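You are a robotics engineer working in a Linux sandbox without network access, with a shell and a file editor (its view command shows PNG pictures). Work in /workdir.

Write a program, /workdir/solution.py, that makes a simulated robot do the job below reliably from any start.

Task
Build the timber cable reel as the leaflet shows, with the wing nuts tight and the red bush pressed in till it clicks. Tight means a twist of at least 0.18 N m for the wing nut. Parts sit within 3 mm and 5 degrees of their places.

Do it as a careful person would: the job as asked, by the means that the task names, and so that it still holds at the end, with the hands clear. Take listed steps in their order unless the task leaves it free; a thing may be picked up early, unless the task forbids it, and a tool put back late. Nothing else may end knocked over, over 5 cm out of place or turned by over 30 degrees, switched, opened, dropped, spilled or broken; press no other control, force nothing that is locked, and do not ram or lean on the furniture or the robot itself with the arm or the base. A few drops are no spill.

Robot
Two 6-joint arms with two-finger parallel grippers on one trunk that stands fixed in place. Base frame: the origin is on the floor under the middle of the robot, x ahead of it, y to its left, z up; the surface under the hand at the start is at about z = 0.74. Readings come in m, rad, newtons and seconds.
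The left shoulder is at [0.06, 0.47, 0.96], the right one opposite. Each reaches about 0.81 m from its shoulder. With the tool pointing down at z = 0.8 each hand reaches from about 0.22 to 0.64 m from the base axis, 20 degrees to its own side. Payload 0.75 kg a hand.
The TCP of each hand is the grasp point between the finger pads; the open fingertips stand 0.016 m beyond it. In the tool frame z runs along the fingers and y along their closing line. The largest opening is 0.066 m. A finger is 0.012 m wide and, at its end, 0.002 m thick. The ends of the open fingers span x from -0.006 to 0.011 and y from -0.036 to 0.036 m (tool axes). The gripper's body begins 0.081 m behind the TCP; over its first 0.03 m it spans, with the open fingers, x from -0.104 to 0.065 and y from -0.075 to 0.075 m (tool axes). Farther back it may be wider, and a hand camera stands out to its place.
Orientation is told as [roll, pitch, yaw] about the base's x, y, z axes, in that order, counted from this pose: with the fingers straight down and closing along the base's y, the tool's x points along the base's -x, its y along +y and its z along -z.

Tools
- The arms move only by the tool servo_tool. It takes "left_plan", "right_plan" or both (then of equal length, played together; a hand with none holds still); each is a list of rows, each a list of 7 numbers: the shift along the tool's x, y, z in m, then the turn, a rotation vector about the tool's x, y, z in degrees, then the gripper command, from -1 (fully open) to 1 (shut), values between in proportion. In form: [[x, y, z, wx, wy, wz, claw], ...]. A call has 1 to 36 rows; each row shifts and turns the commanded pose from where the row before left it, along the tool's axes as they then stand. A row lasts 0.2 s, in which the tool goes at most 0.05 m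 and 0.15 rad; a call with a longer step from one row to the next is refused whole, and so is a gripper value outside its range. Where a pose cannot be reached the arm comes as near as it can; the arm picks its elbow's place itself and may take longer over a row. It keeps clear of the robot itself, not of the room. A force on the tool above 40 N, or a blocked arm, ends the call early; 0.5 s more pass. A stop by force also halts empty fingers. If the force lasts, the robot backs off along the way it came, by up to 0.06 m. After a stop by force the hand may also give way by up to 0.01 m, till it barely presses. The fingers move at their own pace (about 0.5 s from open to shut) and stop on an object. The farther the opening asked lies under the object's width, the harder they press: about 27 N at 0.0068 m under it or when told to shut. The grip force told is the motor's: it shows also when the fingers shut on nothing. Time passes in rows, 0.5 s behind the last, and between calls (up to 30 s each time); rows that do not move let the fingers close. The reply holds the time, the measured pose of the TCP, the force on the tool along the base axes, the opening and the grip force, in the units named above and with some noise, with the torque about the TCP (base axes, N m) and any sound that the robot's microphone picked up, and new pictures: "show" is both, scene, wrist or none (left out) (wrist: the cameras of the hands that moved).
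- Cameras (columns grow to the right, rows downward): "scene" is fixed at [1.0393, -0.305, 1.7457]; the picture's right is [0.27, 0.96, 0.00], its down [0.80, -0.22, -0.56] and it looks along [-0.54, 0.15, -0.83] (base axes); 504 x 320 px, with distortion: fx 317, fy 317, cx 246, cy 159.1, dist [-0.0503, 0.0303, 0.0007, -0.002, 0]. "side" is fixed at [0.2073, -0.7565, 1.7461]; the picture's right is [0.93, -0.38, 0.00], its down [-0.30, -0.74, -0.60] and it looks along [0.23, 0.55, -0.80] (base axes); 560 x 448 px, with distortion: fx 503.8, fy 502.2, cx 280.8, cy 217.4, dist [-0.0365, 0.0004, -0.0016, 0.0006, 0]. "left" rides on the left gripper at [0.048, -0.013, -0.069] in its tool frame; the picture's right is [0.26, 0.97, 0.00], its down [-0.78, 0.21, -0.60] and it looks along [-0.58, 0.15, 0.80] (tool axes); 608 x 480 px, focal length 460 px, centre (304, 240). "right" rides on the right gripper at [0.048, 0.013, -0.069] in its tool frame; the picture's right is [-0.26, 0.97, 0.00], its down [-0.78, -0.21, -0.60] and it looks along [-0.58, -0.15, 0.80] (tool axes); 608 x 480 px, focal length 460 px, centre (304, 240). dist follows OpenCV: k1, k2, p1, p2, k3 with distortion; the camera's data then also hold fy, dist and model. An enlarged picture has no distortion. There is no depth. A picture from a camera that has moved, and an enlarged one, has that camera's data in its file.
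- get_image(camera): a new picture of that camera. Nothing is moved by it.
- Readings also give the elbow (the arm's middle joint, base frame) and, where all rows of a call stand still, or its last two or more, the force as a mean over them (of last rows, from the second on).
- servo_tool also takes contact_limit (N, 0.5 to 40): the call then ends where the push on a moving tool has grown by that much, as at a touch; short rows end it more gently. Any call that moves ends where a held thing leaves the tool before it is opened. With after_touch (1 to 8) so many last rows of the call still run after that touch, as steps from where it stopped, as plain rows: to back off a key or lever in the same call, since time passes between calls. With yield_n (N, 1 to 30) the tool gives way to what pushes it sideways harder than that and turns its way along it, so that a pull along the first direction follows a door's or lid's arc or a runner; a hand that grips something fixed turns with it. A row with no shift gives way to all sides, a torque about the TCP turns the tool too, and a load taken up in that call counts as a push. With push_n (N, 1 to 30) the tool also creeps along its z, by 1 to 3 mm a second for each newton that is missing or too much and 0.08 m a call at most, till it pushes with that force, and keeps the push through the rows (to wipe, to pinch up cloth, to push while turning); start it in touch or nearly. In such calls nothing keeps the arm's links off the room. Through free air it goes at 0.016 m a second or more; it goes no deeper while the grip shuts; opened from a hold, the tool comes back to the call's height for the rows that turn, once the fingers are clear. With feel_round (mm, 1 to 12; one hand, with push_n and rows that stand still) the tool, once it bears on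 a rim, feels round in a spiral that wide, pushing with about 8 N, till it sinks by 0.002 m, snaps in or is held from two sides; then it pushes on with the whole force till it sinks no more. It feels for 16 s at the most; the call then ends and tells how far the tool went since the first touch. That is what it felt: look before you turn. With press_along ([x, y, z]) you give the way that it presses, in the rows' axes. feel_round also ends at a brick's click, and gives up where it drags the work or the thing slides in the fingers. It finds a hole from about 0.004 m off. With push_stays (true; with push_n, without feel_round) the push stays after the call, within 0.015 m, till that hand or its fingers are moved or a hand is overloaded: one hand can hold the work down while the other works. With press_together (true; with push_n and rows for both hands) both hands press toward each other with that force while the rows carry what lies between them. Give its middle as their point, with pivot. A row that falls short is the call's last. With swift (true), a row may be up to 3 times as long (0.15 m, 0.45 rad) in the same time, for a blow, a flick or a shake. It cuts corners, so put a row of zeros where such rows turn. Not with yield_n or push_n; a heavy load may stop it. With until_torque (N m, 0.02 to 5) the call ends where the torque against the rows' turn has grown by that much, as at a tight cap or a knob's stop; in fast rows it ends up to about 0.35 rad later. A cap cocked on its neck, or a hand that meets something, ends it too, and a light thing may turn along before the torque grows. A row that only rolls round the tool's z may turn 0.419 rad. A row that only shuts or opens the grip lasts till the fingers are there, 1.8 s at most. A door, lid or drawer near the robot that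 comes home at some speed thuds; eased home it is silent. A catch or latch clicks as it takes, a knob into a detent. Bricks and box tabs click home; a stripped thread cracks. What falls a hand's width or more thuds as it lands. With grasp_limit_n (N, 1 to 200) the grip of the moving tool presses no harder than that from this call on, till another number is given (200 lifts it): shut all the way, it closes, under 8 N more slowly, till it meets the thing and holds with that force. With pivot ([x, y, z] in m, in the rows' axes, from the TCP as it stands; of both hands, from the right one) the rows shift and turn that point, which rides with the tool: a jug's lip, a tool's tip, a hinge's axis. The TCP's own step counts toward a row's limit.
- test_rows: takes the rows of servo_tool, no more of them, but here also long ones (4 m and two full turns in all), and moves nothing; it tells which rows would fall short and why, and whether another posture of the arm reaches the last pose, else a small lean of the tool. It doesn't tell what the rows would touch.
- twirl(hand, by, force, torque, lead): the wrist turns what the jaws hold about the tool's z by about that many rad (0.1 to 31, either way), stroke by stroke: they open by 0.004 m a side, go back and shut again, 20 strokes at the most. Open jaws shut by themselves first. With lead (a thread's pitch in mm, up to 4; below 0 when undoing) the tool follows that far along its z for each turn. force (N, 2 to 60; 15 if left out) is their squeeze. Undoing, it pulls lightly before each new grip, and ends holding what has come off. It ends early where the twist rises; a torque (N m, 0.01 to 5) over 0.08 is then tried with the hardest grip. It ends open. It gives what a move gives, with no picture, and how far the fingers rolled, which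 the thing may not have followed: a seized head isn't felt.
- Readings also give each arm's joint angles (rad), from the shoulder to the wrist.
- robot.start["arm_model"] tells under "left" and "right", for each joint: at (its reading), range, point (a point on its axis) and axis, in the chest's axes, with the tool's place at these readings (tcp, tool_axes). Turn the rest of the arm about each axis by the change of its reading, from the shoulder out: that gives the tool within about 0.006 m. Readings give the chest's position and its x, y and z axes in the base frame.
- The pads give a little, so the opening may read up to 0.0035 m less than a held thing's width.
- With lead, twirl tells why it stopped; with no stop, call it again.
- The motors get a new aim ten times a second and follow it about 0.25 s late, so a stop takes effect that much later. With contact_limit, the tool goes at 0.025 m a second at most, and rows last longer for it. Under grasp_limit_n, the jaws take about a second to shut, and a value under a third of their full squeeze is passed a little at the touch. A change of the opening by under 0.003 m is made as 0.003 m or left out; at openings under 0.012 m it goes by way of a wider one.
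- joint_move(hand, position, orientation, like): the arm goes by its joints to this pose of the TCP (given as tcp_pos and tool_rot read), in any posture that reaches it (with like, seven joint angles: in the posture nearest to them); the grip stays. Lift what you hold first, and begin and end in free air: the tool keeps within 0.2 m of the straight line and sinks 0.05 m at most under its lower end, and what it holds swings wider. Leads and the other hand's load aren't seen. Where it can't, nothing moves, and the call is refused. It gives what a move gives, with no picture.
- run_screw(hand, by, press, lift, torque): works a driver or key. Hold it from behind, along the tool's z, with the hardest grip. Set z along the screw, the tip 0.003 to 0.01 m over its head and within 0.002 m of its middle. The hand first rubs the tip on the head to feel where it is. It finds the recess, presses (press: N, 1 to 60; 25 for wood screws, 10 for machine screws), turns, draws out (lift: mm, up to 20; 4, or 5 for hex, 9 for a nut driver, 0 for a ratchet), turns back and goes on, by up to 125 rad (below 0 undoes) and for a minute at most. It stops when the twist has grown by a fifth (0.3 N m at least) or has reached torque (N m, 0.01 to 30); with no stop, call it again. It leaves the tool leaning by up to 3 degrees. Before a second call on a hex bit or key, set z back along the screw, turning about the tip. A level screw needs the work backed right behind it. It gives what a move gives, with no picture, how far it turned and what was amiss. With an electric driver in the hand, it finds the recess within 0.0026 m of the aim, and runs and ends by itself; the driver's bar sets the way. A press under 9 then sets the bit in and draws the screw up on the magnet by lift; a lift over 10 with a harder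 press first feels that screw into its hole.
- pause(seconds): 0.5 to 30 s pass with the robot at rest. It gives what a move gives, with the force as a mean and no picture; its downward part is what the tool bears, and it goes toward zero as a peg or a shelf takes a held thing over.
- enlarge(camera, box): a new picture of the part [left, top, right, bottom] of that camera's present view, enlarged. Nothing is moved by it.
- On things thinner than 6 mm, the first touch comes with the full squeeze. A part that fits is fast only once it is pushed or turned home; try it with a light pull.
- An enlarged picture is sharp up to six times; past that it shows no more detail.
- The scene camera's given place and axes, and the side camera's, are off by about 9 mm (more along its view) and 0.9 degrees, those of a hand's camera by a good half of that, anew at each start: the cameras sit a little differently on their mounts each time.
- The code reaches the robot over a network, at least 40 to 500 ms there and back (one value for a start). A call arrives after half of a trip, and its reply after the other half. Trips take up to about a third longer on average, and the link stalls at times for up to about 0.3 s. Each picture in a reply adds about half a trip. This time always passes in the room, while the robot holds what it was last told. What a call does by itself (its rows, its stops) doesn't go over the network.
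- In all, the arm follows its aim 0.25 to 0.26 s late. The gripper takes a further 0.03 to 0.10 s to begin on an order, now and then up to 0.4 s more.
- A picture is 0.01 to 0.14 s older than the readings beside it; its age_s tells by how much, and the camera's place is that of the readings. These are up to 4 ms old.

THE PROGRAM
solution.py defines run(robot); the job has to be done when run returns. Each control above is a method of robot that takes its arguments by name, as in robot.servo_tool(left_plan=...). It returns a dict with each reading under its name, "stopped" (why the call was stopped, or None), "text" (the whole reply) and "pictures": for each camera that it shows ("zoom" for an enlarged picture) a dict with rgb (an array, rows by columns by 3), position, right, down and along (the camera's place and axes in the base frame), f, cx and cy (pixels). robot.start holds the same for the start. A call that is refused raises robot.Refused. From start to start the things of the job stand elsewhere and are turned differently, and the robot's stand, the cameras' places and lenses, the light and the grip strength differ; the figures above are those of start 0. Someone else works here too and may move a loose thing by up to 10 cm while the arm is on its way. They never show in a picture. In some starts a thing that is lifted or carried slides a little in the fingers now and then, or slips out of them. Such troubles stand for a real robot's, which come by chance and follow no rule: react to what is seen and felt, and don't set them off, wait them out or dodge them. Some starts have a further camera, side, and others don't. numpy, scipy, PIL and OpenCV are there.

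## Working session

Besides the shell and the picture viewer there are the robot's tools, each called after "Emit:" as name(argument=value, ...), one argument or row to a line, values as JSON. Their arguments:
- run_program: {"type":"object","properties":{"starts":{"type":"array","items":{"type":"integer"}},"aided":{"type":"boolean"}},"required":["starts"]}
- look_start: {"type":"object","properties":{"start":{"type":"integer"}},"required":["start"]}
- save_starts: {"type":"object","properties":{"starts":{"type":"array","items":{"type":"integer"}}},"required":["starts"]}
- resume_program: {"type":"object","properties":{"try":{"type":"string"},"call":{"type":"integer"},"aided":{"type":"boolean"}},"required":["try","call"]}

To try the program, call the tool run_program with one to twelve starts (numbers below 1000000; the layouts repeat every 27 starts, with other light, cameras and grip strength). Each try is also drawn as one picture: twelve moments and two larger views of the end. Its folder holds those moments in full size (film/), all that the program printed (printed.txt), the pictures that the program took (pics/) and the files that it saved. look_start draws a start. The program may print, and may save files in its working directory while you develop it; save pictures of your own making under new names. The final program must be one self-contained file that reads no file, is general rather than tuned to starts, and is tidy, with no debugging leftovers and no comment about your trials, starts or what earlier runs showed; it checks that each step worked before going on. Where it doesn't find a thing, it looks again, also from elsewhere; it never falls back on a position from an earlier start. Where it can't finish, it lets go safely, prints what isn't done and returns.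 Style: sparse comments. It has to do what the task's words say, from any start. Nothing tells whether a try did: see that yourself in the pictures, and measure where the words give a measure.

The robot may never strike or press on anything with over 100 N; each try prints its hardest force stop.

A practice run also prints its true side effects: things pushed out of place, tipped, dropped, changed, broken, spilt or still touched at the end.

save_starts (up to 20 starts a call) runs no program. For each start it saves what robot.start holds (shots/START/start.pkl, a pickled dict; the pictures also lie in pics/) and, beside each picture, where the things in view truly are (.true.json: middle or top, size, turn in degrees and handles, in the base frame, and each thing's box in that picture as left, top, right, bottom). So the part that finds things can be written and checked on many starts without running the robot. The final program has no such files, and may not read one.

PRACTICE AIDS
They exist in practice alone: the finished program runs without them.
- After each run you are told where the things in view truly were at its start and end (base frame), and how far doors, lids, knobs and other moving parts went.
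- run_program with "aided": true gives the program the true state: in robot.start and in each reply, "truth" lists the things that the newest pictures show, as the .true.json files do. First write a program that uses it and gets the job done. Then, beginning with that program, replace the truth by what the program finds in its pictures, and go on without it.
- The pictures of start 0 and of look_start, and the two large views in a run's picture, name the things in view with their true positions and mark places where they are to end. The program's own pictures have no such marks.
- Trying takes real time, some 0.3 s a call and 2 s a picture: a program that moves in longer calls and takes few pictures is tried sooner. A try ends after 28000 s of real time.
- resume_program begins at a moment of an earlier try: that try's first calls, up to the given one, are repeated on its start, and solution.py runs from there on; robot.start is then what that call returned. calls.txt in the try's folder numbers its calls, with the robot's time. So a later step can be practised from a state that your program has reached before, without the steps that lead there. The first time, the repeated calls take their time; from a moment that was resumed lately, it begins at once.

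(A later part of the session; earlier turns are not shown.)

```bash
cd /workdir && wc -l solution.py keep/solution_040.py && cat solution.py && ls src keep && cat final.sh mk.sh
```

```text
     6 solution.py
  2657 keep/solution_040.py
  2663 total
def run(robot):
    s = robot.start
    print(s['clock'], 'R', s['right_tcp_pos'], s['right_tool_rot'], s['right_width'], 'L', s['left_tcp_pos'], s['left_width'])
    for cam in ('scene', 'side'):
        r = robot.get_image(camera=cam)
        print([t for t in r.get('truth', []) if 'tube' in t['name']])
keep:
027_start57
027_start58
027_start60
027_start61
027_start65
027_start67
027_start69
027_start70
027_start72
027_start74
028_start81
028_start82
028_start83
028_start86
028_start89
028_start90
028_start91
028_start93
028_start95
028_start98
029_start100
029_start102
029_start103
029_start104
029_start105
029_start106
029_start107
029_start108
029_start109
029_start125
030_start110
030_start111
030_start112
030_start113
030_start114
030_start115
030_start116
030_start117
030_start133
030_start152
031_start118
031_start119
031_start120
031_start121
031_start122
031_start123
031_start124
031_start126
031_start128
031_start179
032_start206
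032_start233
032_start260
032_start287
036_start310
036_start311
036_start312
036_start313
036_start314
036_start315
036_start316
036_start317
036_start318
039_start319
039_start320
039_start321
039_start322
039_start323
039_start324
039_start325
039_start326
039_start341
039_start344
040_start327
040_start328
040_start329
040_start330
040_start331
040_start332
040_start333
040_start334
040_start335
040_start336
041_start337
041_start338
041_start339
041_start340
041_start342
041_start343
041_start345
041_start346
041_start347
041_start348
hev.pkl
hset_027.pkl
solution_035.py
solution_036.py
solution_039_clean.py
solution_040.py
src_027
src_028
src_029
src_030
src_032
src_035
src_036
src_039
src_040

src:
a_math.py
b_arm.py
c_vision.py
d_parts.py
e_calib.py
f_site.py
g_hands.py
h_survey.py
i_job.py
x_dev.py
y_exp.py
z_run.py
#!/bin/sh
cd /workdir; cat src/[a-w]_*.py src/z_run.py | grep -v -E '^\s*(if heard: )?(log|snap|rep)\(' > solution.py; python3 -m py_compile solution.py
grep -n -E '\b(log|snap|rep)\(' solution.py
#!/bin/sh
cd /workdir; cat src/[a-w]_*.py "$@" > solution.py; python3 -m py_compile solution.py
```

Emit:
resume_program(
  try="041_start340",
  call=105,
  aided=true,
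)

```text
start 340: the program ran to its end; ended at 275 s after 2 calls; force stops 0; side effects: none; picture: runs/046_start340/film.png
truly, at the start (base frame, m): lower flange middle [0.444, -0.107, 0.803], turned -92.0 degrees; spindle tube middle [0.512, -0.302, 0.797], turned -88.0 degrees; upper flange middle [0.508, -0.489, 0.756], turned 75.0 degrees; stave middle [0.435, 0.107, 0.796], turned -90.0 degrees; stave middle [0.435, 0.159, 0.796], turned -90.0 degrees; stave middle [0.435, 0.211, 0.796], turned -90.0 degrees; stave middle [0.435, 0.263, 0.796], turned -90.0 degrees; stave middle [0.53, 0.107, 0.796], turned -90.0 degrees; stave middle [0.53, 0.159, 0.796], turned -90.0 degrees; stave middle [0.53, 0.211, 0.796], turned -90.0 degrees; stave middle [0.53, 0.263, 0.796], turned -90.0 degrees; thick washer middle [0.275, 0.215, 0.758], turned -90.0 degrees; thick washer middle [0.275, 0.275, 0.758], turned -90.0 degrees; wing nut middle [0.582, 0.375, 0.748], turned 66.0 degrees; wing nut middle [0.369, 0.063, 0.748], turned -95.0 degrees; wing nut middle [0.425, 0.063, 0.748], turned -135.0 degrees
truly, at the end (base frame, m): lower flange middle [0.387, -0.161, 0.803], turned -90.0 degrees; spindle tube middle [0.397, -0.155, 0.806], turned -65.0 degrees; upper flange middle [0.508, -0.489, 0.756], turned 75.0 degrees; stave middle [0.359, -0.227, 0.797], turned -113.0 degrees; stave middle [0.435, 0.159, 0.796], turned -90.0 degrees; stave middle [0.435, 0.211, 0.796], turned -90.0 degrees; stave middle [0.435, 0.263, 0.796], turned -90.0 degrees; stave middle [0.53, 0.107, 0.796], turned -90.0 degrees; stave middle [0.53, 0.159, 0.796], turned -90.0 degrees; stave middle [0.53, 0.211, 0.796], turned -90.0 degrees; stave middle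 [0.53, 0.263, 0.796], turned -90.0 degrees; thick washer middle [0.275, 0.095, 0.758], turned -90.0 degrees; thick washer middle [0.275, 0.155, 0.758], turned -90.0 degrees; thick washer middle [0.275, 0.215, 0.758], turned -90.0 degrees; thick washer middle [0.275, 0.275, 0.758], turned -90.0 degrees; wing nut middle [0.582, 0.375, 0.748], turned 66.0 degrees
274.3 R [0.3735, -0.2357, 0.8856] [0.004, 0.293, -0.399] 0.066 L [0.2053, 0.6167, 1.0326] 0.0282
[{'name': 'spindle tube', 'centre': [0.397, -0.155, 0.806], 'size': [0.026, 0.026, 0.114], 'yaw': -65.0, 'tilt': 13, 'foot_top_z': [0.747, 0.865]}]
[{'name': 'spindle tube', 'centre': [0.397, -0.155, 0.806], 'size': [0.026, 0.026, 0.114], 'yaw': -65.0, 'tilt': 13, 'foot_top_z': [0.747, 0.865]}]
```

Emit:
resume_program(
  try="041_start340",
  call=104,
  aided=true,
)

```text
start 340: the program ran to its end; ended at 273 s after 2 calls; force stops 0; side effects: none; picture: runs/047_start340/film.png
truly, at the start (base frame, m): lower flange middle [0.444, -0.107, 0.803], turned -92.0 degrees; spindle tube middle [0.512, -0.302, 0.797], turned -88.0 degrees; upper flange middle [0.508, -0.489, 0.756], turned 75.0 degrees; stave middle [0.435, 0.107, 0.796], turned -90.0 degrees; stave middle [0.435, 0.159, 0.796], turned -90.0 degrees; stave middle [0.435, 0.211, 0.796], turned -90.0 degrees; stave middle [0.435, 0.263, 0.796], turned -90.0 degrees; stave middle [0.53, 0.107, 0.796], turned -90.0 degrees; stave middle [0.53, 0.159, 0.796], turned -90.0 degrees; stave middle [0.53, 0.211, 0.796], turned -90.0 degrees; stave middle [0.53, 0.263, 0.796], turned -90.0 degrees; thick washer middle [0.275, 0.215, 0.758], turned -90.0 degrees; thick washer middle [0.275, 0.275, 0.758], turned -90.0 degrees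; wing nut middle [0.582, 0.375, 0.748], turned 66.0 degrees; wing nut middle [0.369, 0.063, 0.748], turned -95.0 degrees; wing nut middle [0.425, 0.063, 0.748], turned -135.0 degrees
truly, at the end (base frame, m): lower flange middle [0.387, -0.161, 0.803], turned -90.0 degrees; spindle tube middle [0.397, -0.155, 0.806], turned -65.0 degrees; upper flange middle [0.508, -0.489, 0.756], turned 75.0 degrees; stave middle [0.359, -0.227, 0.797], turned -113.0 degrees; stave middle [0.435, 0.159, 0.796], turned -90.0 degrees; stave middle [0.435, 0.211, 0.796], turned -90.0 degrees; stave middle [0.435, 0.263, 0.796], turned -90.0 degrees; stave middle [0.53, 0.107, 0.796], turned -90.0 degrees; stave middle [0.53, 0.159, 0.796], turned -90.0 degrees; stave middle [0.53, 0.211, 0.796], turned -90.0 degrees; stave middle [0.53, 0.263, 0.796], turned -90.0 degrees; thick washer middle [0.275, 0.095, 0.758], turned -90.0 degrees; thick washer middle [0.275, 0.155, 0.758], turned -90.0 degrees; thick washer middle [0.275, 0.215, 0.758], turned -90.0 degrees; thick washer middle [0.275, 0.275, 0.758], turned -90.0 degrees; wing nut middle [0.582, 0.375, 0.748], turned 66.0 degrees
272.5 R [0.3737, -0.2355, 0.8853] [0.003, 0.295, -0.399] 0.024 L [0.2053, 0.6167, 1.0326] 0.0282
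[{'name': 'spindle tube', 'centre': [0.397, -0.155, 0.806], 'size': [0.026, 0.026, 0.114], 'yaw': -65.0, 'tilt': 13, 'foot_top_z': [0.747, 0.865]}]
[{'name': 'spindle tube', 'centre': [0.397, -0.155, 0.806], 'size': [0.026, 0.026, 0.114], 'yaw': -65.0, 'tilt': 13, 'foot_top_z': [0.747, 0.865]}]
```

```bash
cd /workdir && sed -n 95,110p runs/041_start340/calls.txt | cut -c1-900; grep -n "def " src/i_job.py
```

```text
95 259.2 s servo_tool
96 260.6 s servo_tool
97 264.8 s servo_tool
98 266.3 s servo_tool
99 267.1 s servo_tool
100 267.9 s servo_tool
101 268.6 s servo_tool
102 269.8 s servo_tool
103 271.0 s servo_tool
104 272.5 s servo_tool
105 274.3 s servo_tool
106 282.0 s servo_tool
107 286.4 s servo_tool
108 287.6 s servo_tool
109 288.4 s servo_tool
110 289.7 s servo_tool
19:    def empty_seats(self, kind):
23:    def next_seat(self, kind):
25:        def way_round(seat):
29:    def fetch(self, kind, seat, turns, leaning, opening=None, grasps=None):
51:    def find_again(self, part, place):
55:    def aim(self, seat):
62:    def insert(self, goal, depth, beyond=5 * MM, least=None):
75:    def approach(self, seat, offset, aim=None):
87:    def lower_in(self, seat, offset, depth, aim=None, **options):
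101:    def leave(self, seat, room=6 * MM):
107:    def record(self, part, seat):
116:    def sits(self, view, entry):
134:    def confirm(self, entry, view):
147:    def inspect(self, kinds):
155:    def fit_tube(self, seat):
161:    def fit_stave(self, seat):
173:    def aim_from_aside(self, seat):
191:    def fit_upper(self, seat):
200:    def fit_washer(self, seat):
206:    def start_nut(self, seat):
228:    def fit_nut(self, seat):
234:    def by_wings(self, nut):
239:    def wind(self, nut):
281:    def tighten(self, drag):
292:    def fit_bush(self, seat):
301:    def press_home(self, bush):
327:    def doubt(self, part, why):
332:    def search(self, kind, place=None):
352:    def try_view(self, arm, target, distance, turn):
356:    def look_for(self, kind, tried, arm, target, turn):
368:    def supports(self, kind, place, reach=0.012):
377:    def seats_near(self, kind, place, reach):
380:    def look_closer(self, kind, place, reach, turn=0.6):
405:    def step(self):
426:    def put_away(self, arm):
443:    def lower_here(self, arm):
452:    def withdraw(self, arm):
459:    def recover(self, trouble):
477:    def work(self):
494:    def finish(self):
504:    def undone(self):
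```

Emit:
resume_program(
  try="041_start340",
  call=102,
  aided=true,
)

```text
start 340: the program ran to its end; ended at 270 s after 2 calls; force stops 0; side effects: reel stave0 is still touched; picture: runs/048_start340/film.png
truly, at the start (base frame, m): lower flange middle [0.444, -0.107, 0.803], turned -92.0 degrees; spindle tube middle [0.512, -0.302, 0.797], turned -88.0 degrees; upper flange middle [0.508, -0.489, 0.756], turned 75.0 degrees; stave middle [0.435, 0.107, 0.796], turned -90.0 degrees; stave middle [0.435, 0.159, 0.796], turned -90.0 degrees; stave middle [0.435, 0.211, 0.796], turned -90.0 degrees; stave middle [0.435, 0.263, 0.796], turned -90.0 degrees; stave middle [0.53, 0.107, 0.796], turned -90.0 degrees; stave middle [0.53, 0.159, 0.796], turned -90.0 degrees; stave middle [0.53, 0.211, 0.796], turned -90.0 degrees; stave middle [0.53, 0.263, 0.796], turned -90.0 degrees; thick washer middle [0.275, 0.215, 0.758], turned -90.0 degrees; thick washer middle [0.275, 0.275, 0.758], turned -90.0 degrees; wing nut middle [0.582, 0.375, 0.748], turned 66.0 degrees; wing nut middle [0.369, 0.063, 0.748], turned -95.0 degrees; wing nut middle [0.425, 0.063, 0.748], turned -135.0 degrees
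truly, at the end (base frame, m): lower flange middle [0.387, -0.161, 0.803], turned -90.0 degrees; spindle tube middle [0.397, -0.155, 0.806], turned -65.0 degrees; upper flange middle [0.508, -0.489, 0.756], turned 75.0 degrees; stave middle [0.359, -0.227, 0.797], turned -113.0 degrees; stave middle [0.435, 0.159, 0.796], turned -90.0 degrees; stave middle [0.435, 0.211, 0.796], turned -90.0 degrees; stave middle [0.435, 0.263, 0.796], turned -90.0 degrees; stave middle [0.53, 0.107, 0.796], turned -90.0 degrees; stave middle [0.53, 0.159, 0.796], turned -90.0 degrees; stave middle [0.53, 0.211, 0.796], turned -90.0 degrees; stave middle [0.53, 0.263, 0.796], turned -90.0 degrees; thick washer middle [0.275, 0.095, 0.758], turned -90.0 degrees; thick washer middle [0.275, 0.155, 0.758], turned -90.0 degrees; thick washer middle [0.275, 0.215, 0.758], turned -90.0 degrees; thick washer middle [0.275, 0.275, 0.758], turned -90.0 degrees; wing nut middle [0.582, 0.375, 0.748], turned 66.0 degrees
269.8 R [0.3648, -0.2312, 0.8437] [0.008, 0.291, -0.396] 0.015 L [0.2054, 0.6168, 1.0327] 0.0282
[{'name': 'spindle tube', 'centre': [0.397, -0.155, 0.806], 'size': [0.026, 0.026, 0.114], 'yaw': -65.0, 'tilt': 13, 'foot_top_z': [0.747, 0.865]}]
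[{'name': 'spindle tube', 'centre': [0.397, -0.155, 0.806], 'size': [0.026, 0.026, 0.114], 'yaw': -65.0, 'tilt': 13, 'foot_top_z': [0.747, 0.865]}]
```

```bash
cd /workdir && sed -n 1,232p src/i_job.py
```

```text
# ---------------------------------------------------------------- building

SEATS = {TUBE: [flat(0, 0, FLOOR)],
         STAVE: [flat(0, 0, FLOOR, a) @ pose(X * 72.5 * MM) for a in np.arange(22.5, 360, 45) * DEG],
         UPPER: [UPPER_SEAT],
         WASHER: [pose(rod + Z * DECK) for rod in RODS],
         NUT: [pose(rod + Z * (DECK + 4 * MM)) for rod in RODS],
         BUSH: [flat(0, 0, DECK + 8.5 * MM)]}

PATIENCE, SEARCHES = 40, 4
# How far off the aim, in mm, a part is tried after each miss.
ASIDE = np.array([(0, 0), (0, 0), (2, 0), (-1.5, 0), (0, 1), (-2.5, 0), (1.5, 0), (0, -1), (0, 0)]) * MM
FIRST_TURN, WRIST_END, LEAD = 5.0, 2.7, PITCH / (2 * np.pi)


class Job(Site):
    def empty_seats(self, kind):
        return [seat for seat in SEATS[kind]
                if not any(other is kind and norm(at(taken) - at(seat)) < 0.01 for other, taken in self.built)]

    def next_seat(self, kind):
        """The far seats first, so that the last and tightest one is nearest to the arm."""
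        def way_round(seat):
            return (bearing(at(self.reel @ seat) - at(self.reel)) - bearing(self.right.base - at(self.reel)) - 0.4) % (2 * np.pi)
        return min(self.empty_seats(kind), key=way_round)

    def fetch(self, kind, seat, turns, leaning, opening=None, grasps=None):
        """Takes such a part in the right hand, for the seat under one of those turns; None if it is only brought nearer."""
        parts = sorted(self.placed(kind), key=lambda part: norm(part.middle - self.right.base) + 0.1 * len(part.failed))
        if not parts:
            return self.search(kind)
        goals = [(0, self.reel @ seat @ flat(0, 0, 0, turn)) for turn in turns]
        grasps = [grasp for grasp in grasps or kind.grasps if grasp.tilt < leaning]
        use = functools.partial(self.best_move, self.right, grasps=grasps, goals=goals, leaning=leaning, opening=opening)
        for part in parts:
            cost, grasp, goal = use(Room(self.heights(part)), part)
            log('fetch', kind.name, round(cost, 2))
            if cost > 3 + 1.5 * part.hops and self.shift(part, use):
                return None
            if cost < np.inf:
                seat = inv(self.reel) @ goal
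                self.pick(self.right, part, grasp)
                return seat
        place = self.rake(parts[0]) if parts[0].doubts == 2 else None
        if place is None:
            self.doubt(parts[0], 'no hand can move the %s' % kind.name)
        self.find_again(parts[0], place)

    def find_again(self, part, place):
        self.loose.remove(part)
        self.search(part.kind, place)

    def aim(self, seat):
        """The tool's pose that seats the held part, by a look at both the part and the reel."""
        arm = self.right
        view = arm.look()
        held = self.see_held(arm, view)
        return self.sight_reel(view, [held]) @ seat @ inv(arm.held)

    def insert(self, goal, depth, beyond=5 * MM, least=None):
        """Lines the part up over an opening that deep and lowers it in. True if it went home."""
        arm, foot = self.right, at(self.right.held)
        entry = moved(goal, Z * (depth - 1 * MM))
        level = put(entry, foot)[2]
        entered = arm.line_up(entry, foot) < 4 * MM and arm.dip(foot, level - 5 * MM, 8 * MM) < level - 2.5 * MM
        left = arm.press(goal, beyond, 0.005) if entered else depth
        log('  insert', entered, gap(arm.tool @ arm.held, goal @ arm.held) * 1e3)
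        self.check_hold(arm)
        if left > (least or 3.5 * MM):
            arm.glide(moved(arm.tool, Z * (depth + 6 * MM - arm.tool[2, 3] + goal[2, 3])), 0.01)
        return left <= (least or 3.5 * MM)

    def approach(self, seat, offset, aim=None):
        """Takes the held part near its seat and aims from there."""
        arm = self.right
        for last in (False, True):
            self.go(arm, moved(self.reel @ seat @ inv(arm.held), offset), rest=1, show='wrist')
            try:
                return (aim or self.aim)(seat)
            except Moved:
                if last:
                    raise
                self.find_reel()

    def lower_in(self, seat, offset, depth, aim=None, **options):
        arm = self.right
        goal = self.approach(seat, offset, aim)
        for attempt in range(3):
            if attempt:
                arm.glide(moved(goal, offset), 0.015, rest=1, show='wrist')
                goal = (aim or self.aim)(seat)
            aside = goal[:3, :2] @ ASIDE[self.misses % len(ASIDE)] * (1, 1, 0)
            self.misses += 1
            if self.insert(moved(goal, aside), depth, **options):
                self.misses = 0
                return
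        raise Trouble('the %s does not go in' % arm.part.kind.name)

    def leave(self, seat, room=6 * MM):
        arm, part = self.right, self.right.part
        self.check_hold(arm)
        self.let_go(arm, room)
        self.record(part, seat)

    def record(self, part, seat):
        """Counts the part as built, and checks that it sits in its seat."""
        arm = self.right
        self.loose.remove(part)
        self.built.append((part.kind, seat))
        arm.opening = OPENING
        arm.follow([arm.q], rest=2, show='wrist')
        self.confirm(self.built[-1], arm.look())

    def sits(self, view, entry):
        """Whether this picture shows the built part in its seat."""
        kind, seat = entry
        try:
            reel = self.sight_reel(view)
        except Moved:
            return False
        if kind is UPPER:
            return lean_of(reel) < 0.03 and abs(reel[2, 3] - BENCH) < 3.5 * MM
        built, self.built = self.built, [other for other in self.built if other is not entry]
        seen = self.see(view, Part(kind, reel @ seat, kind.rests[0]), 2 * MM, 0.62 if kind is WASHER else 0.5)
        self.built = built
        if seen is None:
            return False
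        miss = gap(seen @ pose(kind.middle), reel @ seat @ pose(kind.middle))
        log('  sits', kind.name, miss * 1e3)
        return norm(miss[:2]) < 3 * MM and abs(miss[2]) < 3.5 * MM

    def confirm(self, entry, view):
        """Checks a built part in that picture, and if need be from other sides."""
        kind, seat = entry
        if self.sits(view, entry):
            return
        self.find_reel()
        for turn in (0, 1.2, -1.2):
            view = self.view_of(self.right, put(self.reel @ seat, kind.middle), 0.22, turn)
            if view and self.sits(view, entry):
                return
        self.built = [other for other in self.built if other is not entry]
        raise Lost(Part(kind, self.reel @ seat, kind.rests[0]), at(self.reel @ seat), 'is not seen in its seat')

    def inspect(self, kinds):
        """Checks that the built parts of those kinds are all still in their seats."""
        self.find_reel()
        view = self.view_of(self.right, at(self.reel) + Z * DECK, 0.26) or self.right.look()
        for entry in list(self.built):
            if entry[0] in kinds:
                self.confirm(entry, view)

    def fit_tube(self, seat):
        seat = self.fetch(TUBE, seat, TURNS, 0.6)
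        if seat is not None:
            self.lower_in(seat, Z * 0.03, PLY - FLOOR)
            self.leave(seat)

    def fit_stave(self, seat):
        if len(self.empty_seats(STAVE)) == 1 and self.sweeps < 4:
            for part, stave in itertools.product(filter(self.too_far, self.loose), self.placed(STAVE)):
                place = self.sweep_in(part, stave)
                if place is not None:
                    self.put_away(self.right if self.right.part else self.left)
                    return self.find_again(part, place)
        seat = self.fetch(STAVE, seat, [0], 0.55, 0.025)
        if seat is not None:
            self.lower_in(seat, Z * 0.022 + (self.reel @ seat)[:3, 0] * 0.014, PLY - FLOOR)
            self.leave(seat, 4 * MM)

    def aim_from_aside(self, seat):
        """Like aim, but the flange hides the reel from its own hand's camera, so the left one looks."""
        arm = self.right
        self.see_held(arm, arm.look())
        view = self.view_of(self.left, at(self.reel) + Z * 0.07, 0.36, lean=0.6, beside=True)
        if view is None:
            return self.reel @ seat @ inv(arm.held)
        held = arm.tool @ arm.held
        fit = Fit([view], UPPER.shape, held, [4 * MM, 4 * MM, 3 * MM, 0.02, 0.02, 0.02], (10, 6, 3, 2))
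        reel = self.see_reel(view, [(UPPER.shape, fit.T)])
        log('  aside', round(fit.share, 2), fit.seen, gap(fit.T, held) * 1e3)
        snap('aside', view, [(UPPER.shape, fit.T)])
        if reel is None:
            raise Moved()
        if fit.share > 0.6:
            self.reel = moved(self.reel, (at(reel @ seat) - at(fit.T) - at(self.reel) + at(held)) * (1, 1, 0))
        return self.reel @ seat @ inv(arm.held)

    def fit_upper(self, seat):
        if all(part.support < BENCH + 0.05 for part in self.placed(UPPER)):
            self.inspect([TUBE, STAVE])
        seat = self.fetch(UPPER, seat, np.arange(4) * np.pi / 2, 0.6)
        if seat is not None:
            depth = ROD_TOP - seat[2, 3]
            self.lower_in(seat, Z * (depth + 0.014), depth, self.aim_from_aside, beyond=10 * MM)
            self.leave(seat)

    def fit_washer(self, seat):
        seat = self.fetch(WASHER, seat, TURNS, 0.2)
        if seat is not None:
            self.lower_in(seat, Z * 0.04, ROD_TOP - DECK, beyond=3 * MM)
            self.leave(seat)

    def start_nut(self, seat):
        """Sets the held nut on its rod and turns it till a light pull no longer lifts it."""
        arm = self.right
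        seats = [moved(seat, Z * THREAD) @ flat(0, 0, 0, turn) for turn in TURNS]
        seat = min(seats, key=lambda seat: abs(arm.unchain(self.reel @ seat @ inv(arm.held))[5] + FIRST_TURN / 2))
        for _ in range(4):
            goal, foot = self.approach(seat, Z * 0.025), at(arm.held)
            arm.line_up(goal, foot)
            height = arm.dip(foot, put(goal, foot)[2] - 2.5 * MM, 0)
            log('  on rod', (height - put(goal, foot)[2]) * 1e3, foot * 1e3)
            arm.roll(FIRST_TURN, 0.3, until_torque=0.2)
            rep('started', arm)
            self.check_hold(arm)
            start, height = arm.q, put(arm.tool, foot)[2]
            arm.follow([arm.dipped(foot, height + 8 * MM)], bearing_on=True)
            rep('pulled', arm)
            if put(arm.tool, foot)[2] < height + 3 * MM:
                arm.follow([start], lead=0)
                return flat(*at(seat)[:2], seat[2, 3] - FIRST_TURN * LEAD, yaw_of(inv(self.reel) @ arm.tool @ arm.held))
            arm.glide(moved(arm.tool, Z * 0.015), 0.01)
        raise Trouble('the wing nut does not take the thread')

    def fit_nut(self, seat):
        if self.fetch(NUT, seat, TURNS, 0.1, grasps=BY_BARREL) is not None:
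            nut = self.right.part
            nut.begun, nut.doubts = self.start_nut(seat), 0
            nut.T = self.let_go(self.right)
```

```bash
cd /workdir && cat > solution.py <<'EOF'
def run(robot):
    s = robot.start
    print(s['clock'], 'R', s['right_tcp_pos'], s['right_tool_rot'], s['right_width'], s['right_contact_force'], s.get('text', '')[:600])
    for cam in ('scene', 'side', 'right'):
        r = robot.get_image(camera=cam)
        print([t for t in r.get('truth', []) if 'tube' in t['name'] or 'lower' in t['name'] or t['centre'][1] < -0.2 and 'stave' in t['name']])
    import numpy as np
    for cam in ('scene', 'side'):
        p = robot.get_image(camera=cam)['pictures'][cam]
        d = np.array([0.38, -0.19, 0.84]) - np.array(p['position'])
        u = p['cx'] + p['f'] * d @ np.array(p['right']) / (d @ np.array(p['along']))
        v = p['cy'] + p['f'] * d @ np.array(p['down']) / (d @ np.array(p['along']))
        k = 45 if cam == 'scene' else 75
        robot.enlarge(camera=cam, box=[int(u - k), int(v - k), int(u + k), int(v + k)])
EOF
sed -n 1,400p src/b_arm.py | grep -n "def " ; ls runs | tail -12
```

```text
20:    def __init__(self, robot, side):
44:    def chain(self, q):
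56:    def place_wrist(self, azimuth, out, up, pointing):
69:    def unchain(self, T):
77:    def torques(self, q, load):
85:    def bend(self, q, load=None):
90:    def droop(self, q):
95:    def true(self, q, load=None):
98:    def mount(self):
101:    def solve(self, T, spare=0.0):
113:    def read(self, reply):
122:    def tool(self):
126:    def width(self):
130:    def twist(self):
134:    def lift(self):
138:    def borne(self):
141:    def send(self, rows, aim=None, **options):
155:    def follow(self, path, rest=0, show=None, bearing_on=False, lead=1, **options):
178:    def arc(self, start, goal):
197:    def line(self, start, goal, step=0.025):
205:    def glide(self, goal, step=0.025, **options):
208:    def raised(self, T, height):
217:    def rise(self, T, height):
222:    def across(self, start, goal):
232:    def viewpoint(self, target, R, distance, row=120):
236:    def jacobian(self, q, point):
240:    def dipped(self, point, z):
247:    def settle(self, goal, point=PADS, within=0.7 * MM, upright=None, tries=6):
271:    def poise(self, goal, point, height):
278:    def line_up(self, goal, point, **options):
284:    def dip(self, point, z, beyond, step=4 * MM):
296:    def borne_down(self, q, beyond):
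302:    def press(self, goal, beyond, step=0.008):
308:    def touch_down(self, goal, within):
321:    def roll(self, angle, pace=0.4, **options):
326:    def grip(self, opening):
331:    def keep_hold(self):
336:    def look(self):
344:def eased(rows):
351:def camera_pose(picture):
041_start343
041_start345
041_start346
041_start347
041_start348
042_start340
043_start340
044_start340
045_start340
046_start340
047_start340
048_start340
```

Emit:
resume_program(
  try="041_start340",
  call=101,
  aided=true,
)

```text
start 340: the program ran to its end; ended at 269 s after 7 calls; force stops 0; side effects: reel stave0 is still touched; picture: runs/049_start340/film.png
truly, at the start (base frame, m): lower flange middle [0.444, -0.107, 0.803], turned -92.0 degrees; spindle tube middle [0.512, -0.302, 0.797], turned -88.0 degrees; upper flange middle [0.508, -0.489, 0.756], turned 75.0 degrees; stave middle [0.435, 0.107, 0.796], turned -90.0 degrees; stave middle [0.435, 0.159, 0.796], turned -90.0 degrees; stave middle [0.435, 0.211, 0.796], turned -90.0 degrees; stave middle [0.435, 0.263, 0.796], turned -90.0 degrees; stave middle [0.53, 0.107, 0.796], turned -90.0 degrees; stave middle [0.53, 0.159, 0.796], turned -90.0 degrees; stave middle [0.53, 0.211, 0.796], turned -90.0 degrees; stave middle [0.53, 0.263, 0.796], turned -90.0 degrees; thick washer middle [0.275, 0.215, 0.758], turned -90.0 degrees; thick washer middle [0.275, 0.275, 0.758], turned -90.0 degrees; wing nut middle [0.582, 0.375, 0.748], turned 66.0 degrees; wing nut middle [0.369, 0.063, 0.748], turned -95.0 degrees; wing nut middle [0.425, 0.063, 0.748], turned -135.0 degrees
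truly, at the end (base frame, m): lower flange middle [0.388, -0.161, 0.803], turned -90.0 degrees; spindle tube middle [0.398, -0.154, 0.806], turned -65.0 degrees; upper flange middle [0.508, -0.489, 0.756], turned 75.0 degrees; stave middle [0.359, -0.228, 0.8], turned -113.0 degrees; stave middle [0.435, 0.159, 0.796], turned -90.0 degrees; stave middle [0.435, 0.211, 0.796], turned -90.0 degrees; stave middle [0.435, 0.263, 0.796], turned -90.0 degrees; stave middle [0.53, 0.107, 0.796], turned -90.0 degrees; stave middle [0.53, 0.159, 0.796], turned -90.0 degrees; stave middle [0.53, 0.211, 0.796], turned -90.0 degrees; stave middle [0.53, 0.263, 0.796], turned -90.0 degrees; thick washer middle [0.275, 0.095, 0.758], turned -90.0 degrees; thick washer middle [0.275, 0.155, 0.758], turned -90.0 degrees; thick washer middle [0.275, 0.215, 0.758], turned -90.0 degrees; thick washer middle [0.275, 0.275, 0.758], turned -90.0 degrees; wing nut middle [0.582, 0.375, 0.748], turned 66.0 degrees
268.6 R [0.364, -0.2321, 0.8466] [0.007, 0.295, -0.394] 0.0153 [1.7, 1.5, 3.9] clock: 268.6
left_tcp_pos: [0.2055, 0.6168, 1.0327]
left_tool_rot: [-0.005, -0.038, -0.032]
left_contact_force: [2.7, 1.9, 0.8]
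left_wrist_torque: [-0.11, 0.02, -0.01]
left_width: 0.0282
left_grasp_force: 0.0
left_joint angles: [-0.82, -0.52, 0.0, 2.15, 0.031, 1.491, -0.853]
left_elbow: [-0.0059, 0.399, 1.2501]
right_tcp_pos: [0.364, -0.2321, 0.8466]
right_tool_rot: [0.007, 0.295, -0.394]
right_contact_force: [1.7, 1.5, 3.9]
right_wrist_torque: [0.03, 0.05, 0.08]
right_width: 0.0153
right_grasp_force: 32.9
right_joint angles: [0.541, 0.403, 0.0, 1.789, 0.267, 1.134, 0.801]
right_elbow: [0.2081
[{'name': 'lower flange', 'centre': [0.388, -0.161, 0.803], 'size': [0.24, 0.24, 0.126], 'yaw': -90.0, 'tilt': 0, 'foot_top_z': [0.74, 0.866]}, {'name': 'spindle tube', 'centre': [0.398, -0.154, 0.806], 'size': [0.026, 0.026, 0.114], 'yaw': -65.0, 'tilt': 13, 'foot_top_z': [0.747, 0.864]}, {'name': 'stave', 'centre': [0.359, -0.228, 0.8], 'size': [0.016, 0.06, 0.1], 'yaw': -113.0, 'tilt': 1, 'foot_top_z': [0.749, 0.85]}]
[{'name': 'lower flange', 'centre': [0.388, -0.161, 0.803], 'size': [0.24, 0.24, 0.126], 'yaw': -90.0, 'tilt': 0, 'foot_top_z': [0.74, 0.866]}, {'name': 'spindle tube', 'centre': [0.398, -0.154, 0.806], 'size': [0.026, 0.026, 0.114], 'yaw': -65.0, 'tilt': 13, 'foot_top_z': [0.747, 0.865]}, {'name': 'stave', 'centre': [0.359, -0.228, 0.8], 'size': [0.016, 0.06, 0.1], 'yaw': -113.0, 'tilt': 1, 'foot_top_z': [0.749, 0.85]}]
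[{'name': 'lower flange', 'centre': [0.388, -0.161, 0.803], 'size': [0.24, 0.24, 0.126], 'yaw': -90.0, 'tilt': 0, 'foot_top_z': [0.74, 0.866]}, {'name': 'spindle tube', 'centre': [0.398, -0.154, 0.806], 'size': [0.026, 0.026, 0.114], 'yaw': -65.0, 'tilt': 13, 'foot_top_z': [0.747, 0.865]}, {'name': 'stave', 'centre': [0.359, -0.228, 0.8], 'size': [0.016, 0.06, 0.1], 'yaw': -113.0, 'tilt': 1, 'foot_top_z': [0.749, 0.85]}]
```

```bash
cd /workdir && cat src/b_arm.py; ls runs/049_start340 runs/049_start340/pics
```

```text
# ---------------------------------------------------------------- arms

WRIST_TO_TOOL = np.array([[0.0, 0, 1], [0, 1, 0], [-1, 0, 0]])
OPENING, TIP, PAD = 66 * MM, 15.7 * MM, 4 * MM
# How far each joint gives under the arm's own weight and under a load, in rad per N m.
SAG, SOFTNESS = np.array([(0, 2.6, 2.2, 10, 4, 0), (0, 6, 8, 30, 18, 0)]) * 1e-3
# Half the band in which friction holds each joint against its command, in rad, and what each N m adds to it.
STICTION, DRAG = np.array([(2, 4.2, 5, 2.3, 3.4, 4), (0, 1.4, 0.8, 0, 0, 0)]) * 1e-3
PADS = np.array([PAD, 0, 0.01])
SHOULDER, ROLL = np.eye(6)[[1, 5]]
# How far off a joint ends once it has been moved.
SCATTER = np.array([1.2, 2.6, 1.8, 2.0, 2.0, 2.0]) * 1e-3


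class Arm:
    """One arm: its kinematics, the error of its readings and its moves. Poses are true poses."""

    def __init__(self, robot, side):
        self.robot, self.side, self.reply = robot, side, robot.start
        model = robot.start['arm_model'][side]
        joints = [0, 1, 3, 4, 5, 6]
        points = np.array(model['point'] + [model['tcp']])
        self.mirror = 1 if side == 'right' else -1
        self.signs = np.array([self.mirror, 1, 1, self.mirror, 1, self.mirror])
        self.base = points[1] + robot.start['chest position']
        self.links = [norm(points[b] - points[a]) for a, b in ((1, 3), (3, 5), (5, 7))]
        upper = points[3] - points[1]
        self.rest = np.arctan2(upper[2], upper[:2] @ unit(points[5, :2] - points[1, :2])) + model['at'][1]
        self.limits = np.array(model['range'])[joints]
        self.error = np.zeros(16)
        self.load = 0.0
        self.opening = OPENING
        self.doubt = 61
        self.looked = None
        self.parked = self.clicked = False
        self.part = self.grasp = self.held = None
        self.fumbles = 0
        self.read(robot.start)
        self.slack = self.droop(self.q)[0]
        self.lens = inv(self.chain(self.q)[0]) @ camera_pose(robot.start['pictures'][side])

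    def chain(self, q):
        """Tool pose, joint axes and points on them, for the arm without errors."""
        turn = rot(Z * q[0])
        lift = self.rest - q[1]
        elbow = self.base + turn @ np.array([np.cos(lift), 0, np.sin(lift)]) * self.links[0]
        fore = turn @ rot(Y * (q[1] + q[2] - np.pi / 2))
        wrist = elbow + fore[:, 0] * self.links[1]
        hand = fore @ rot(X * q[3]) @ rot(Y * q[4])
        T = pose(wrist + hand[:, 0] * self.links[2], hand @ rot(X * q[5]) @ WRIST_TO_TOOL)
        axes = np.array([Z, turn[:, 1], turn[:, 1], fore[:, 0], hand[:, 1], hand[:, 0]])
        return T, axes, np.array([self.base, self.base, elbow, wrist, wrist, wrist])

    def place_wrist(self, azimuth, out, up, pointing):
        """The first five joints for a wrist place and a finger direction, or None."""
        a, b, _ = self.links
        span = np.hypot(out, up)
        if not 0.12 < span < a + b - 1e-4:
            return None
        lift = np.arctan2(up, out) + np.arccos((a * a + span * span - b * b) / (2 * a * span))
        pitch = np.arctan2(up - a * np.sin(lift), out - a * np.cos(lift))
        d = (rot(Z * azimuth) @ rot(-Y * pitch)).T @ pointing
        shoulder = self.rest - lift
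        return np.array([azimuth, shoulder, np.pi / 2 - shoulder - pitch,
                         np.arctan2(d[1], -d[2]), np.arccos(np.clip(d[0], -1, 1)), 0.0])

    def unchain(self, T):
        w = at(T) - T[:3, 2] * self.links[2] - self.base
        q = self.place_wrist(bearing(w), np.hypot(w[0], w[1]), w[2], T[:3, 2])
        if q is not None:
            x = self.chain(q)[0][:3, :3].T @ T[:3, 0]
            q[5] = np.arctan2(x[1], x[0])
        return q

    def torques(self, q, load):
        """Gravity's torque on each joint, from rough link masses."""
        T, axes, points = self.chain(q)
        places = np.array([(points[1] + points[2]) / 2, (points[2] + points[3]) / 2, put(T, (0, 0, -0.115)), at(T)])
        weights = np.array([7.8, 6.9, 8.8, load]) * (np.arange(6)[:, None] <= [1, 2, 4, 4])
        arms = weights @ places - weights.sum(1)[:, None] * points
        return axes[:, 1] * arms[:, 0] - axes[:, 0] * arms[:, 1]

    def bend(self, q, load=None):
        """True joint angles less the read ones."""
        give = np.r_[0, self.error[12:16], 0]
        return self.error[:6] + give * (self.torques(q, self.load if load is None else load) - [0, 6, 3.5, 0, 0, 0])

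    def droop(self, q):
        """How far off the joints the command lies that bears their load, and friction's band round it."""
        own, loaded = self.torques(q, 0), self.torques(q, self.load)
        return -SAG * own - SOFTNESS * (loaded - own), STICTION + DRAG * np.abs(loaded)

    def true(self, q, load=None):
        return self.chain(q + self.bend(q, load))[0]

    def mount(self):
        return self.lens @ pose(self.error[6:9], rot(self.error[9:12]))

    def solve(self, T, spare=0.0):
        """Joint readings at which the tool truly is at T, or None."""
        aim = self.unchain(T)
        if aim is None:
            return None
        q = aim - self.bend(aim - self.bend(aim))
        room = np.minimum(q - self.limits[:, 0], self.limits[:, 1] - q)
        straight = np.pi / 2 - self.rest
        if room.min() < 0.08 + spare or q[2] < straight + 0.2 + spare or q[4] < 0.2 + spare or abs(q[3]) > 2.0:
            return None
        return q

    def read(self, reply):
        self.reply = reply
        angles = np.array(reply[self.side + '_joint angles'])[[0, 1, 3, 4, 5, 6]] * self.signs
        roll, pitch, yaw = reply[self.side + '_tool_rot']
        T = pose(reply[self.side + '_tcp_pos'], rot(Z * yaw) @ rot(Y * pitch) @ rot(X * roll) @ downward(0))
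        q = self.unchain(T)
        self.q = q if q is not None and np.abs(q - angles).max() < 0.02 else angles

    @property
    def tool(self):
        return self.true(self.q)

    @property
    def width(self):
        return self.reply[self.side + '_width']

    @property
    def twist(self):
        return self.reply[self.side + '_wrist_torque'][2]

    @property
    def lift(self):
        return self.reply[self.side + '_contact_force'][2]

    @property
    def borne(self):
        return self.lift > 7.5

    def send(self, rows, aim=None, **options):
        """Runs rows that take the joints' command to aim, or leave it. False if they ended early."""
        claw = float(np.clip(1 - 2 * self.opening / OPENING, -1, 1))
        rows = [[float(v) for v in row] + [claw] for row in rows]
        aim = self.q + self.slack if aim is None else aim
        self.parked = False
        self.read(self.robot.servo_tool(**{self.side + '_plan': rows}, **options))
        heard = self.reply['text'].partition('heard:')[2].partition('\n')[0]
        if heard: log('  HEARD', heard)
        self.clicked |= 'snap' in heard or 'click' in heard
        stopped = self.reply['stopped'] or 'out of reach' in self.reply['text']
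        self.slack = self.droop(self.q)[0] if stopped else aim - self.q
        return not stopped

    def follow(self, path, rest=0, show=None, bearing_on=False, lead=1, **options):
        """Runs through joint readings, leading each joint by its sag and friction. False if it ended early."""
        path = list(path)
        while path:
            sag, band = self.droop(self.q)
            last, lag, rows = self.q, np.clip(self.slack - sag, -lead * band, lead * band), []
            T = self.chain(last + self.slack)[0]
            while path and len(rows) < 30:
                q = path.pop(0)
                sag, band = self.droop(q)
                lag = np.where(np.abs(q - last) > 4e-4, np.sign(q - last) * lead * band, lag)
                U = self.chain(q + sag + lag)[0]
                d = gap(inv(T) @ U, np.eye(4))
                count = int(max(norm(d[:3]) / 0.049, norm(d[3:]) / 0.148)) + 1
                rows += [np.r_[rot(-d[3:] * k / count) @ d[:3], d[3:] / DEG] / count for k in range(count)]
                T, last = U, q
            rows += [np.zeros(6)] * (0 if path else rest)
            if not self.send(rows, last + sag + lag, **options, **({'show': show} if show and not path else {})):
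                return False
            if lead and not bearing_on and not self.borne:
                self.slack = np.clip(self.slack, sag - band, sag + band)
        return True

    def arc(self, start, goal):
        """Joint readings from start to goal, with the wrist going round the shoulder."""
        ends = []
        for q in (start, goal):
            T, _, points = self.chain(q)
            w = points[3] - self.base
            ends.append(np.r_[q[0], w @ heading(q[0]), w[2], rot(-Z * q[0]) @ T[:3, 2], q[5] + q[3] * np.cos(q[4])])
        d = ends[1] - ends[0]
        shift = norm(at(self.chain(goal)[0]) - at(self.chain(start)[0]))
        path = []
        for t in eased(max(shift / 0.038, abs(d[0]) / 0.085, np.hypot(norm(d[3:6]), d[6] - d[0]) / 0.125))[:-1]:
            s = ends[0] + t * d
            pointing = unit(s[3:6])
            up = s[2] + self.links[2] * (s[5] - pointing[2])
            q = self.place_wrist(s[0], min(s[1], np.sqrt(0.603 ** 2 - up ** 2)), up, rot(Z * s[0]) @ pointing)
            q[5] = s[6] - q[3] * np.cos(q[4])
            path.append(np.clip(q, self.limits[:, 0] + 0.06, self.limits[:, 1] - 0.06))
        return path + [goal]

    def line(self, start, goal, step=0.025):
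        """Joint readings along the straight way between two poses."""
        d = gap(goal, start)
        path = [self.solve(nudge(start, d * t), -0.06) for t in eased(max(norm(d[:3]) / step, norm(d[3:]) / 0.11))]
        if any(q is None for q in path) or np.abs(np.diff(path + path[-1:], axis=0)).max() > 1.0:
            raise Trouble('the %s hand cannot go straight there' % self.side)
        return path

    def glide(self, goal, step=0.025, **options):
        return self.follow(self.line(self.tool, goal, step), **options)

    def raised(self, T, height):
        """T lifted to that height, and drawn in as far as the arm's reach asks."""
        inward = -heading(bearing(at(T) - self.base))
        for pull in np.arange(0, 0.2, 0.01):
            U = moved(T, Z * max(height - T[2, 3], 0) + inward * pull)
            if self.solve(U, -0.04) is not None:
                return U
        raise Trouble('the %s hand cannot rise there' % self.side)

    def rise(self, T, height):
        """Joint readings from T up to that height."""
        steps = eased((height - T[2, 3]) / 0.035) if height > T[2, 3] + 0.003 else []
        return [self.solve(self.raised(T, T[2, 3] + t * (height - T[2, 3])), -0.06) for t in steps]

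    def across(self, start, goal):
        """Like arc, but by way of an upright hand where the wrist would pass through straight."""
        path = self.arc(start, goal)
        if min(q[4] for q in path) < min(start[4], goal[4], 0.3) - 0.03:
            middle = self.chain(path[len(path) // 2])[0]
            upright = self.raised(pose(at(middle), swing(middle[:3, 2], -Z) @ middle[:3, :3]), 0)
            via = self.solve(upright, -0.06)
            path = self.arc(start, via) + self.arc(via, goal)
        return path

    def viewpoint(self, target, R, distance, row=120):
        """The pose with axes R that has the target in that picture row, so far from the camera."""
        return pose(target - R @ put(self.mount(), unit(np.array([0, (row - 240) / 460, 1])) * distance), R)

    def jacobian(self, q, point):
        _, axes, places = self.chain(q + self.bend(q))
        return np.vstack([np.cross(axes, put(self.true(q), point) - places).T, axes.T])

    def dipped(self, point, z):
        """The joints as they are, but with the shoulder turned till that point of the tool is at z."""
        q = self.q
        for _ in range(2):
            q = q + SHOULDER * (z - put(self.true(q), point)[2]) / self.jacobian(q, point)[2, 1]
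        return q

    def settle(self, goal, point=PADS, within=0.7 * MM, upright=None, tries=6):
        """Moves as few joints as will do, till that point of the tool is at its goal; gives how far off it ends.

        Without upright, the point is only lined up, so that the shoulder alone will lower it to the goal."""
        weights, off = 1 / np.array([within, within, upright or 1, 0.02, 0.02, 0.025]), np.inf
        for attempt in range(tries + 1):
            q = self.q if upright else self.dipped(point, put(goal, point)[2])
            miss = weights * gap(goal @ pose(point), self.true(q) @ pose(point))
            off, before = (miss / weights)[:3], off
            stuck = off[2] < 1 * MM and norm(off) > max(4 * MM, 2.5 * norm(off - before))
            if norm(miss) < 1 + 0.1 * attempt or attempt == tries or attempt and (self.borne or stuck):
                log('  settle', attempt, miss / weights * 1e3, round((self.tool[2, 3] - goal[2, 3]) * 1e3, 1))
                return norm(off)
            J = self.jacobian(q, point)
            J = (J if upright else J - np.outer(J[:, 1], J[2] / J[2, 1])) * weights[:, None]
            choices = []
            for moving in itertools.product((0, 1), repeat=6):
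                step = np.linalg.solve((J * moving).T @ (J * moving) + 300 * np.eye(6), (J * moving).T @ miss)
                choices.append((norm(miss - J @ step) ** 2 + norm(J * moving * SCATTER) ** 2, step))
            step = min(choices[1:], key=first)[1]
            if not upright and put(self.true(self.q + step), point)[2] < put(goal, point)[2] + 1.5 * MM:
                step -= SHOULDER * 0.006
            self.follow([self.q + step])

    def poise(self, goal, point, height):
        """The pose from which the shoulder alone lowers that point of the tool by height to its goal."""
        q = self.solve(goal, -0.06)
        if q is None:
            raise Trouble('the %s hand does not reach there' % self.side)
        return self.true(q + SHOULDER * height / self.jacobian(q, point)[2, 1])

    def line_up(self, goal, point, **options):
        """Brings that point of the tool to just above its goal."""
        above = self.poise(goal, point, 6 * MM)
        self.follow(self.line(self.tool, moved(above, Z * 5 * MM), 0.012) + [self.solve(above, -0.06)])
        return self.settle(goal, point, **options)

    def dip(self, point, z, beyond, step=4 * MM):
        """Lowers that point to z by the shoulder alone, and gives its height once it is there or borne."""
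        start = self.q
        for extra in np.arange(0, beyond + 1e-6, step):
            aim = self.dipped(point, z - extra)
            self.follow([start + SHOULDER * (aim - start)], bearing_on=True)
            height = put(self.tool, point)[2]
            if height < z + 1.5 * MM:
                break
        log('  dip', extra * 1e3, round((height - z) * 1e3, 1))
        return height

    def borne_down(self, q, beyond):
        """The joints led past q by that much, so that the tool pushes straight down."""
        lever = self.jacobian(q, np.zeros(3))[2]
        push = np.array([0, lever[1], 0.6 * lever[2], 0, 0, 0])
        return q - push * beyond / (push @ lever)

    def press(self, goal, beyond, step=0.008):
        """Goes to the goal and bears down; gives how far above the goal the tool stays."""
        path = self.line(self.tool, goal, step)
        self.follow(path + [self.borne_down(path[-1], beyond)], bearing_on=True)
        return self.tool[2, 3] - goal[2, 3]

    def touch_down(self, goal, within):
        """Lines up over the goal and goes down to it and on, till something bears the tool."""
        self.line_up(goal, PADS, within=within, tries=3)
        start, last, level = self.q, np.inf, put(goal, PADS)[2]
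        for beyond in np.arange(2, 20, 3.5) * MM:
            self.follow([start + SHOULDER * (self.dipped(PADS, level - beyond) - start)], bearing_on=True)
            height = put(self.tool, PADS)[2] - level
            borne = self.borne and (height < 1.5 * MM or last < np.inf)
            if height + beyond > 2 * MM and (borne or height > last - 1.3 * MM):
                break
            last = height
        log('  touch', beyond * 1e3, gap(self.tool, goal) * 1e3, self.reply[self.side + '_contact_force'])

    def roll(self, angle, pace=0.4, **options):
        """Turns the last joint alone, by pace a row. False if it ended early."""
        count = int(abs(angle) / pace) + 1
        return self.send([ROLL * angle / DEG / count] * count, self.q + self.slack + ROLL * angle, **options)

    def grip(self, opening):
        """Sets the fingers, with any push taken off the arm."""
        self.opening = opening
        self.follow([self.q], rest=2, lead=0)

    def keep_hold(self):
        """Takes the opening as it is now for that of the hold."""
        self.grasp = copy.copy(self.grasp)
        self.grasp.width = self.width + 1 * MM

    def look(self):
        """A picture taken at rest."""
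        if self.side not in self.reply['pictures'] or self.looked is self.reply:
            self.send([np.zeros(6)], show='wrist')
        self.looked = self.reply
        return View(self.reply['pictures'][self.side], self)


def eased(rows):
    """Shares of a way that takes that many rows at full pace, with a gentle start and end."""
    n = int(rows + 1.7) if rows > 0.3 else 1
    pace = np.minimum(np.minimum(np.arange(n) + 1, n - np.arange(n) - 0.3) / 2, 1)
    return np.cumsum(pace) / pace.sum()


def camera_pose(picture):
    u, _, v = np.linalg.svd(np.stack([picture['right'], picture['down'], picture['along']], 1))
    return pose(picture['position'], u @ v)
runs/049_start340:
calls.txt
film
film.png
pics
printed.txt
solution.py

runs/049_start340/pics:
129_scene.json
129_scene.png
130_side.json
130_side.png
131_right.json
131_right.png
132_scene.json
132_scene.png
133_zoom.json
133_zoom.png
134_side.json
134_side.png
135_zoom.json
135_zoom.png
```

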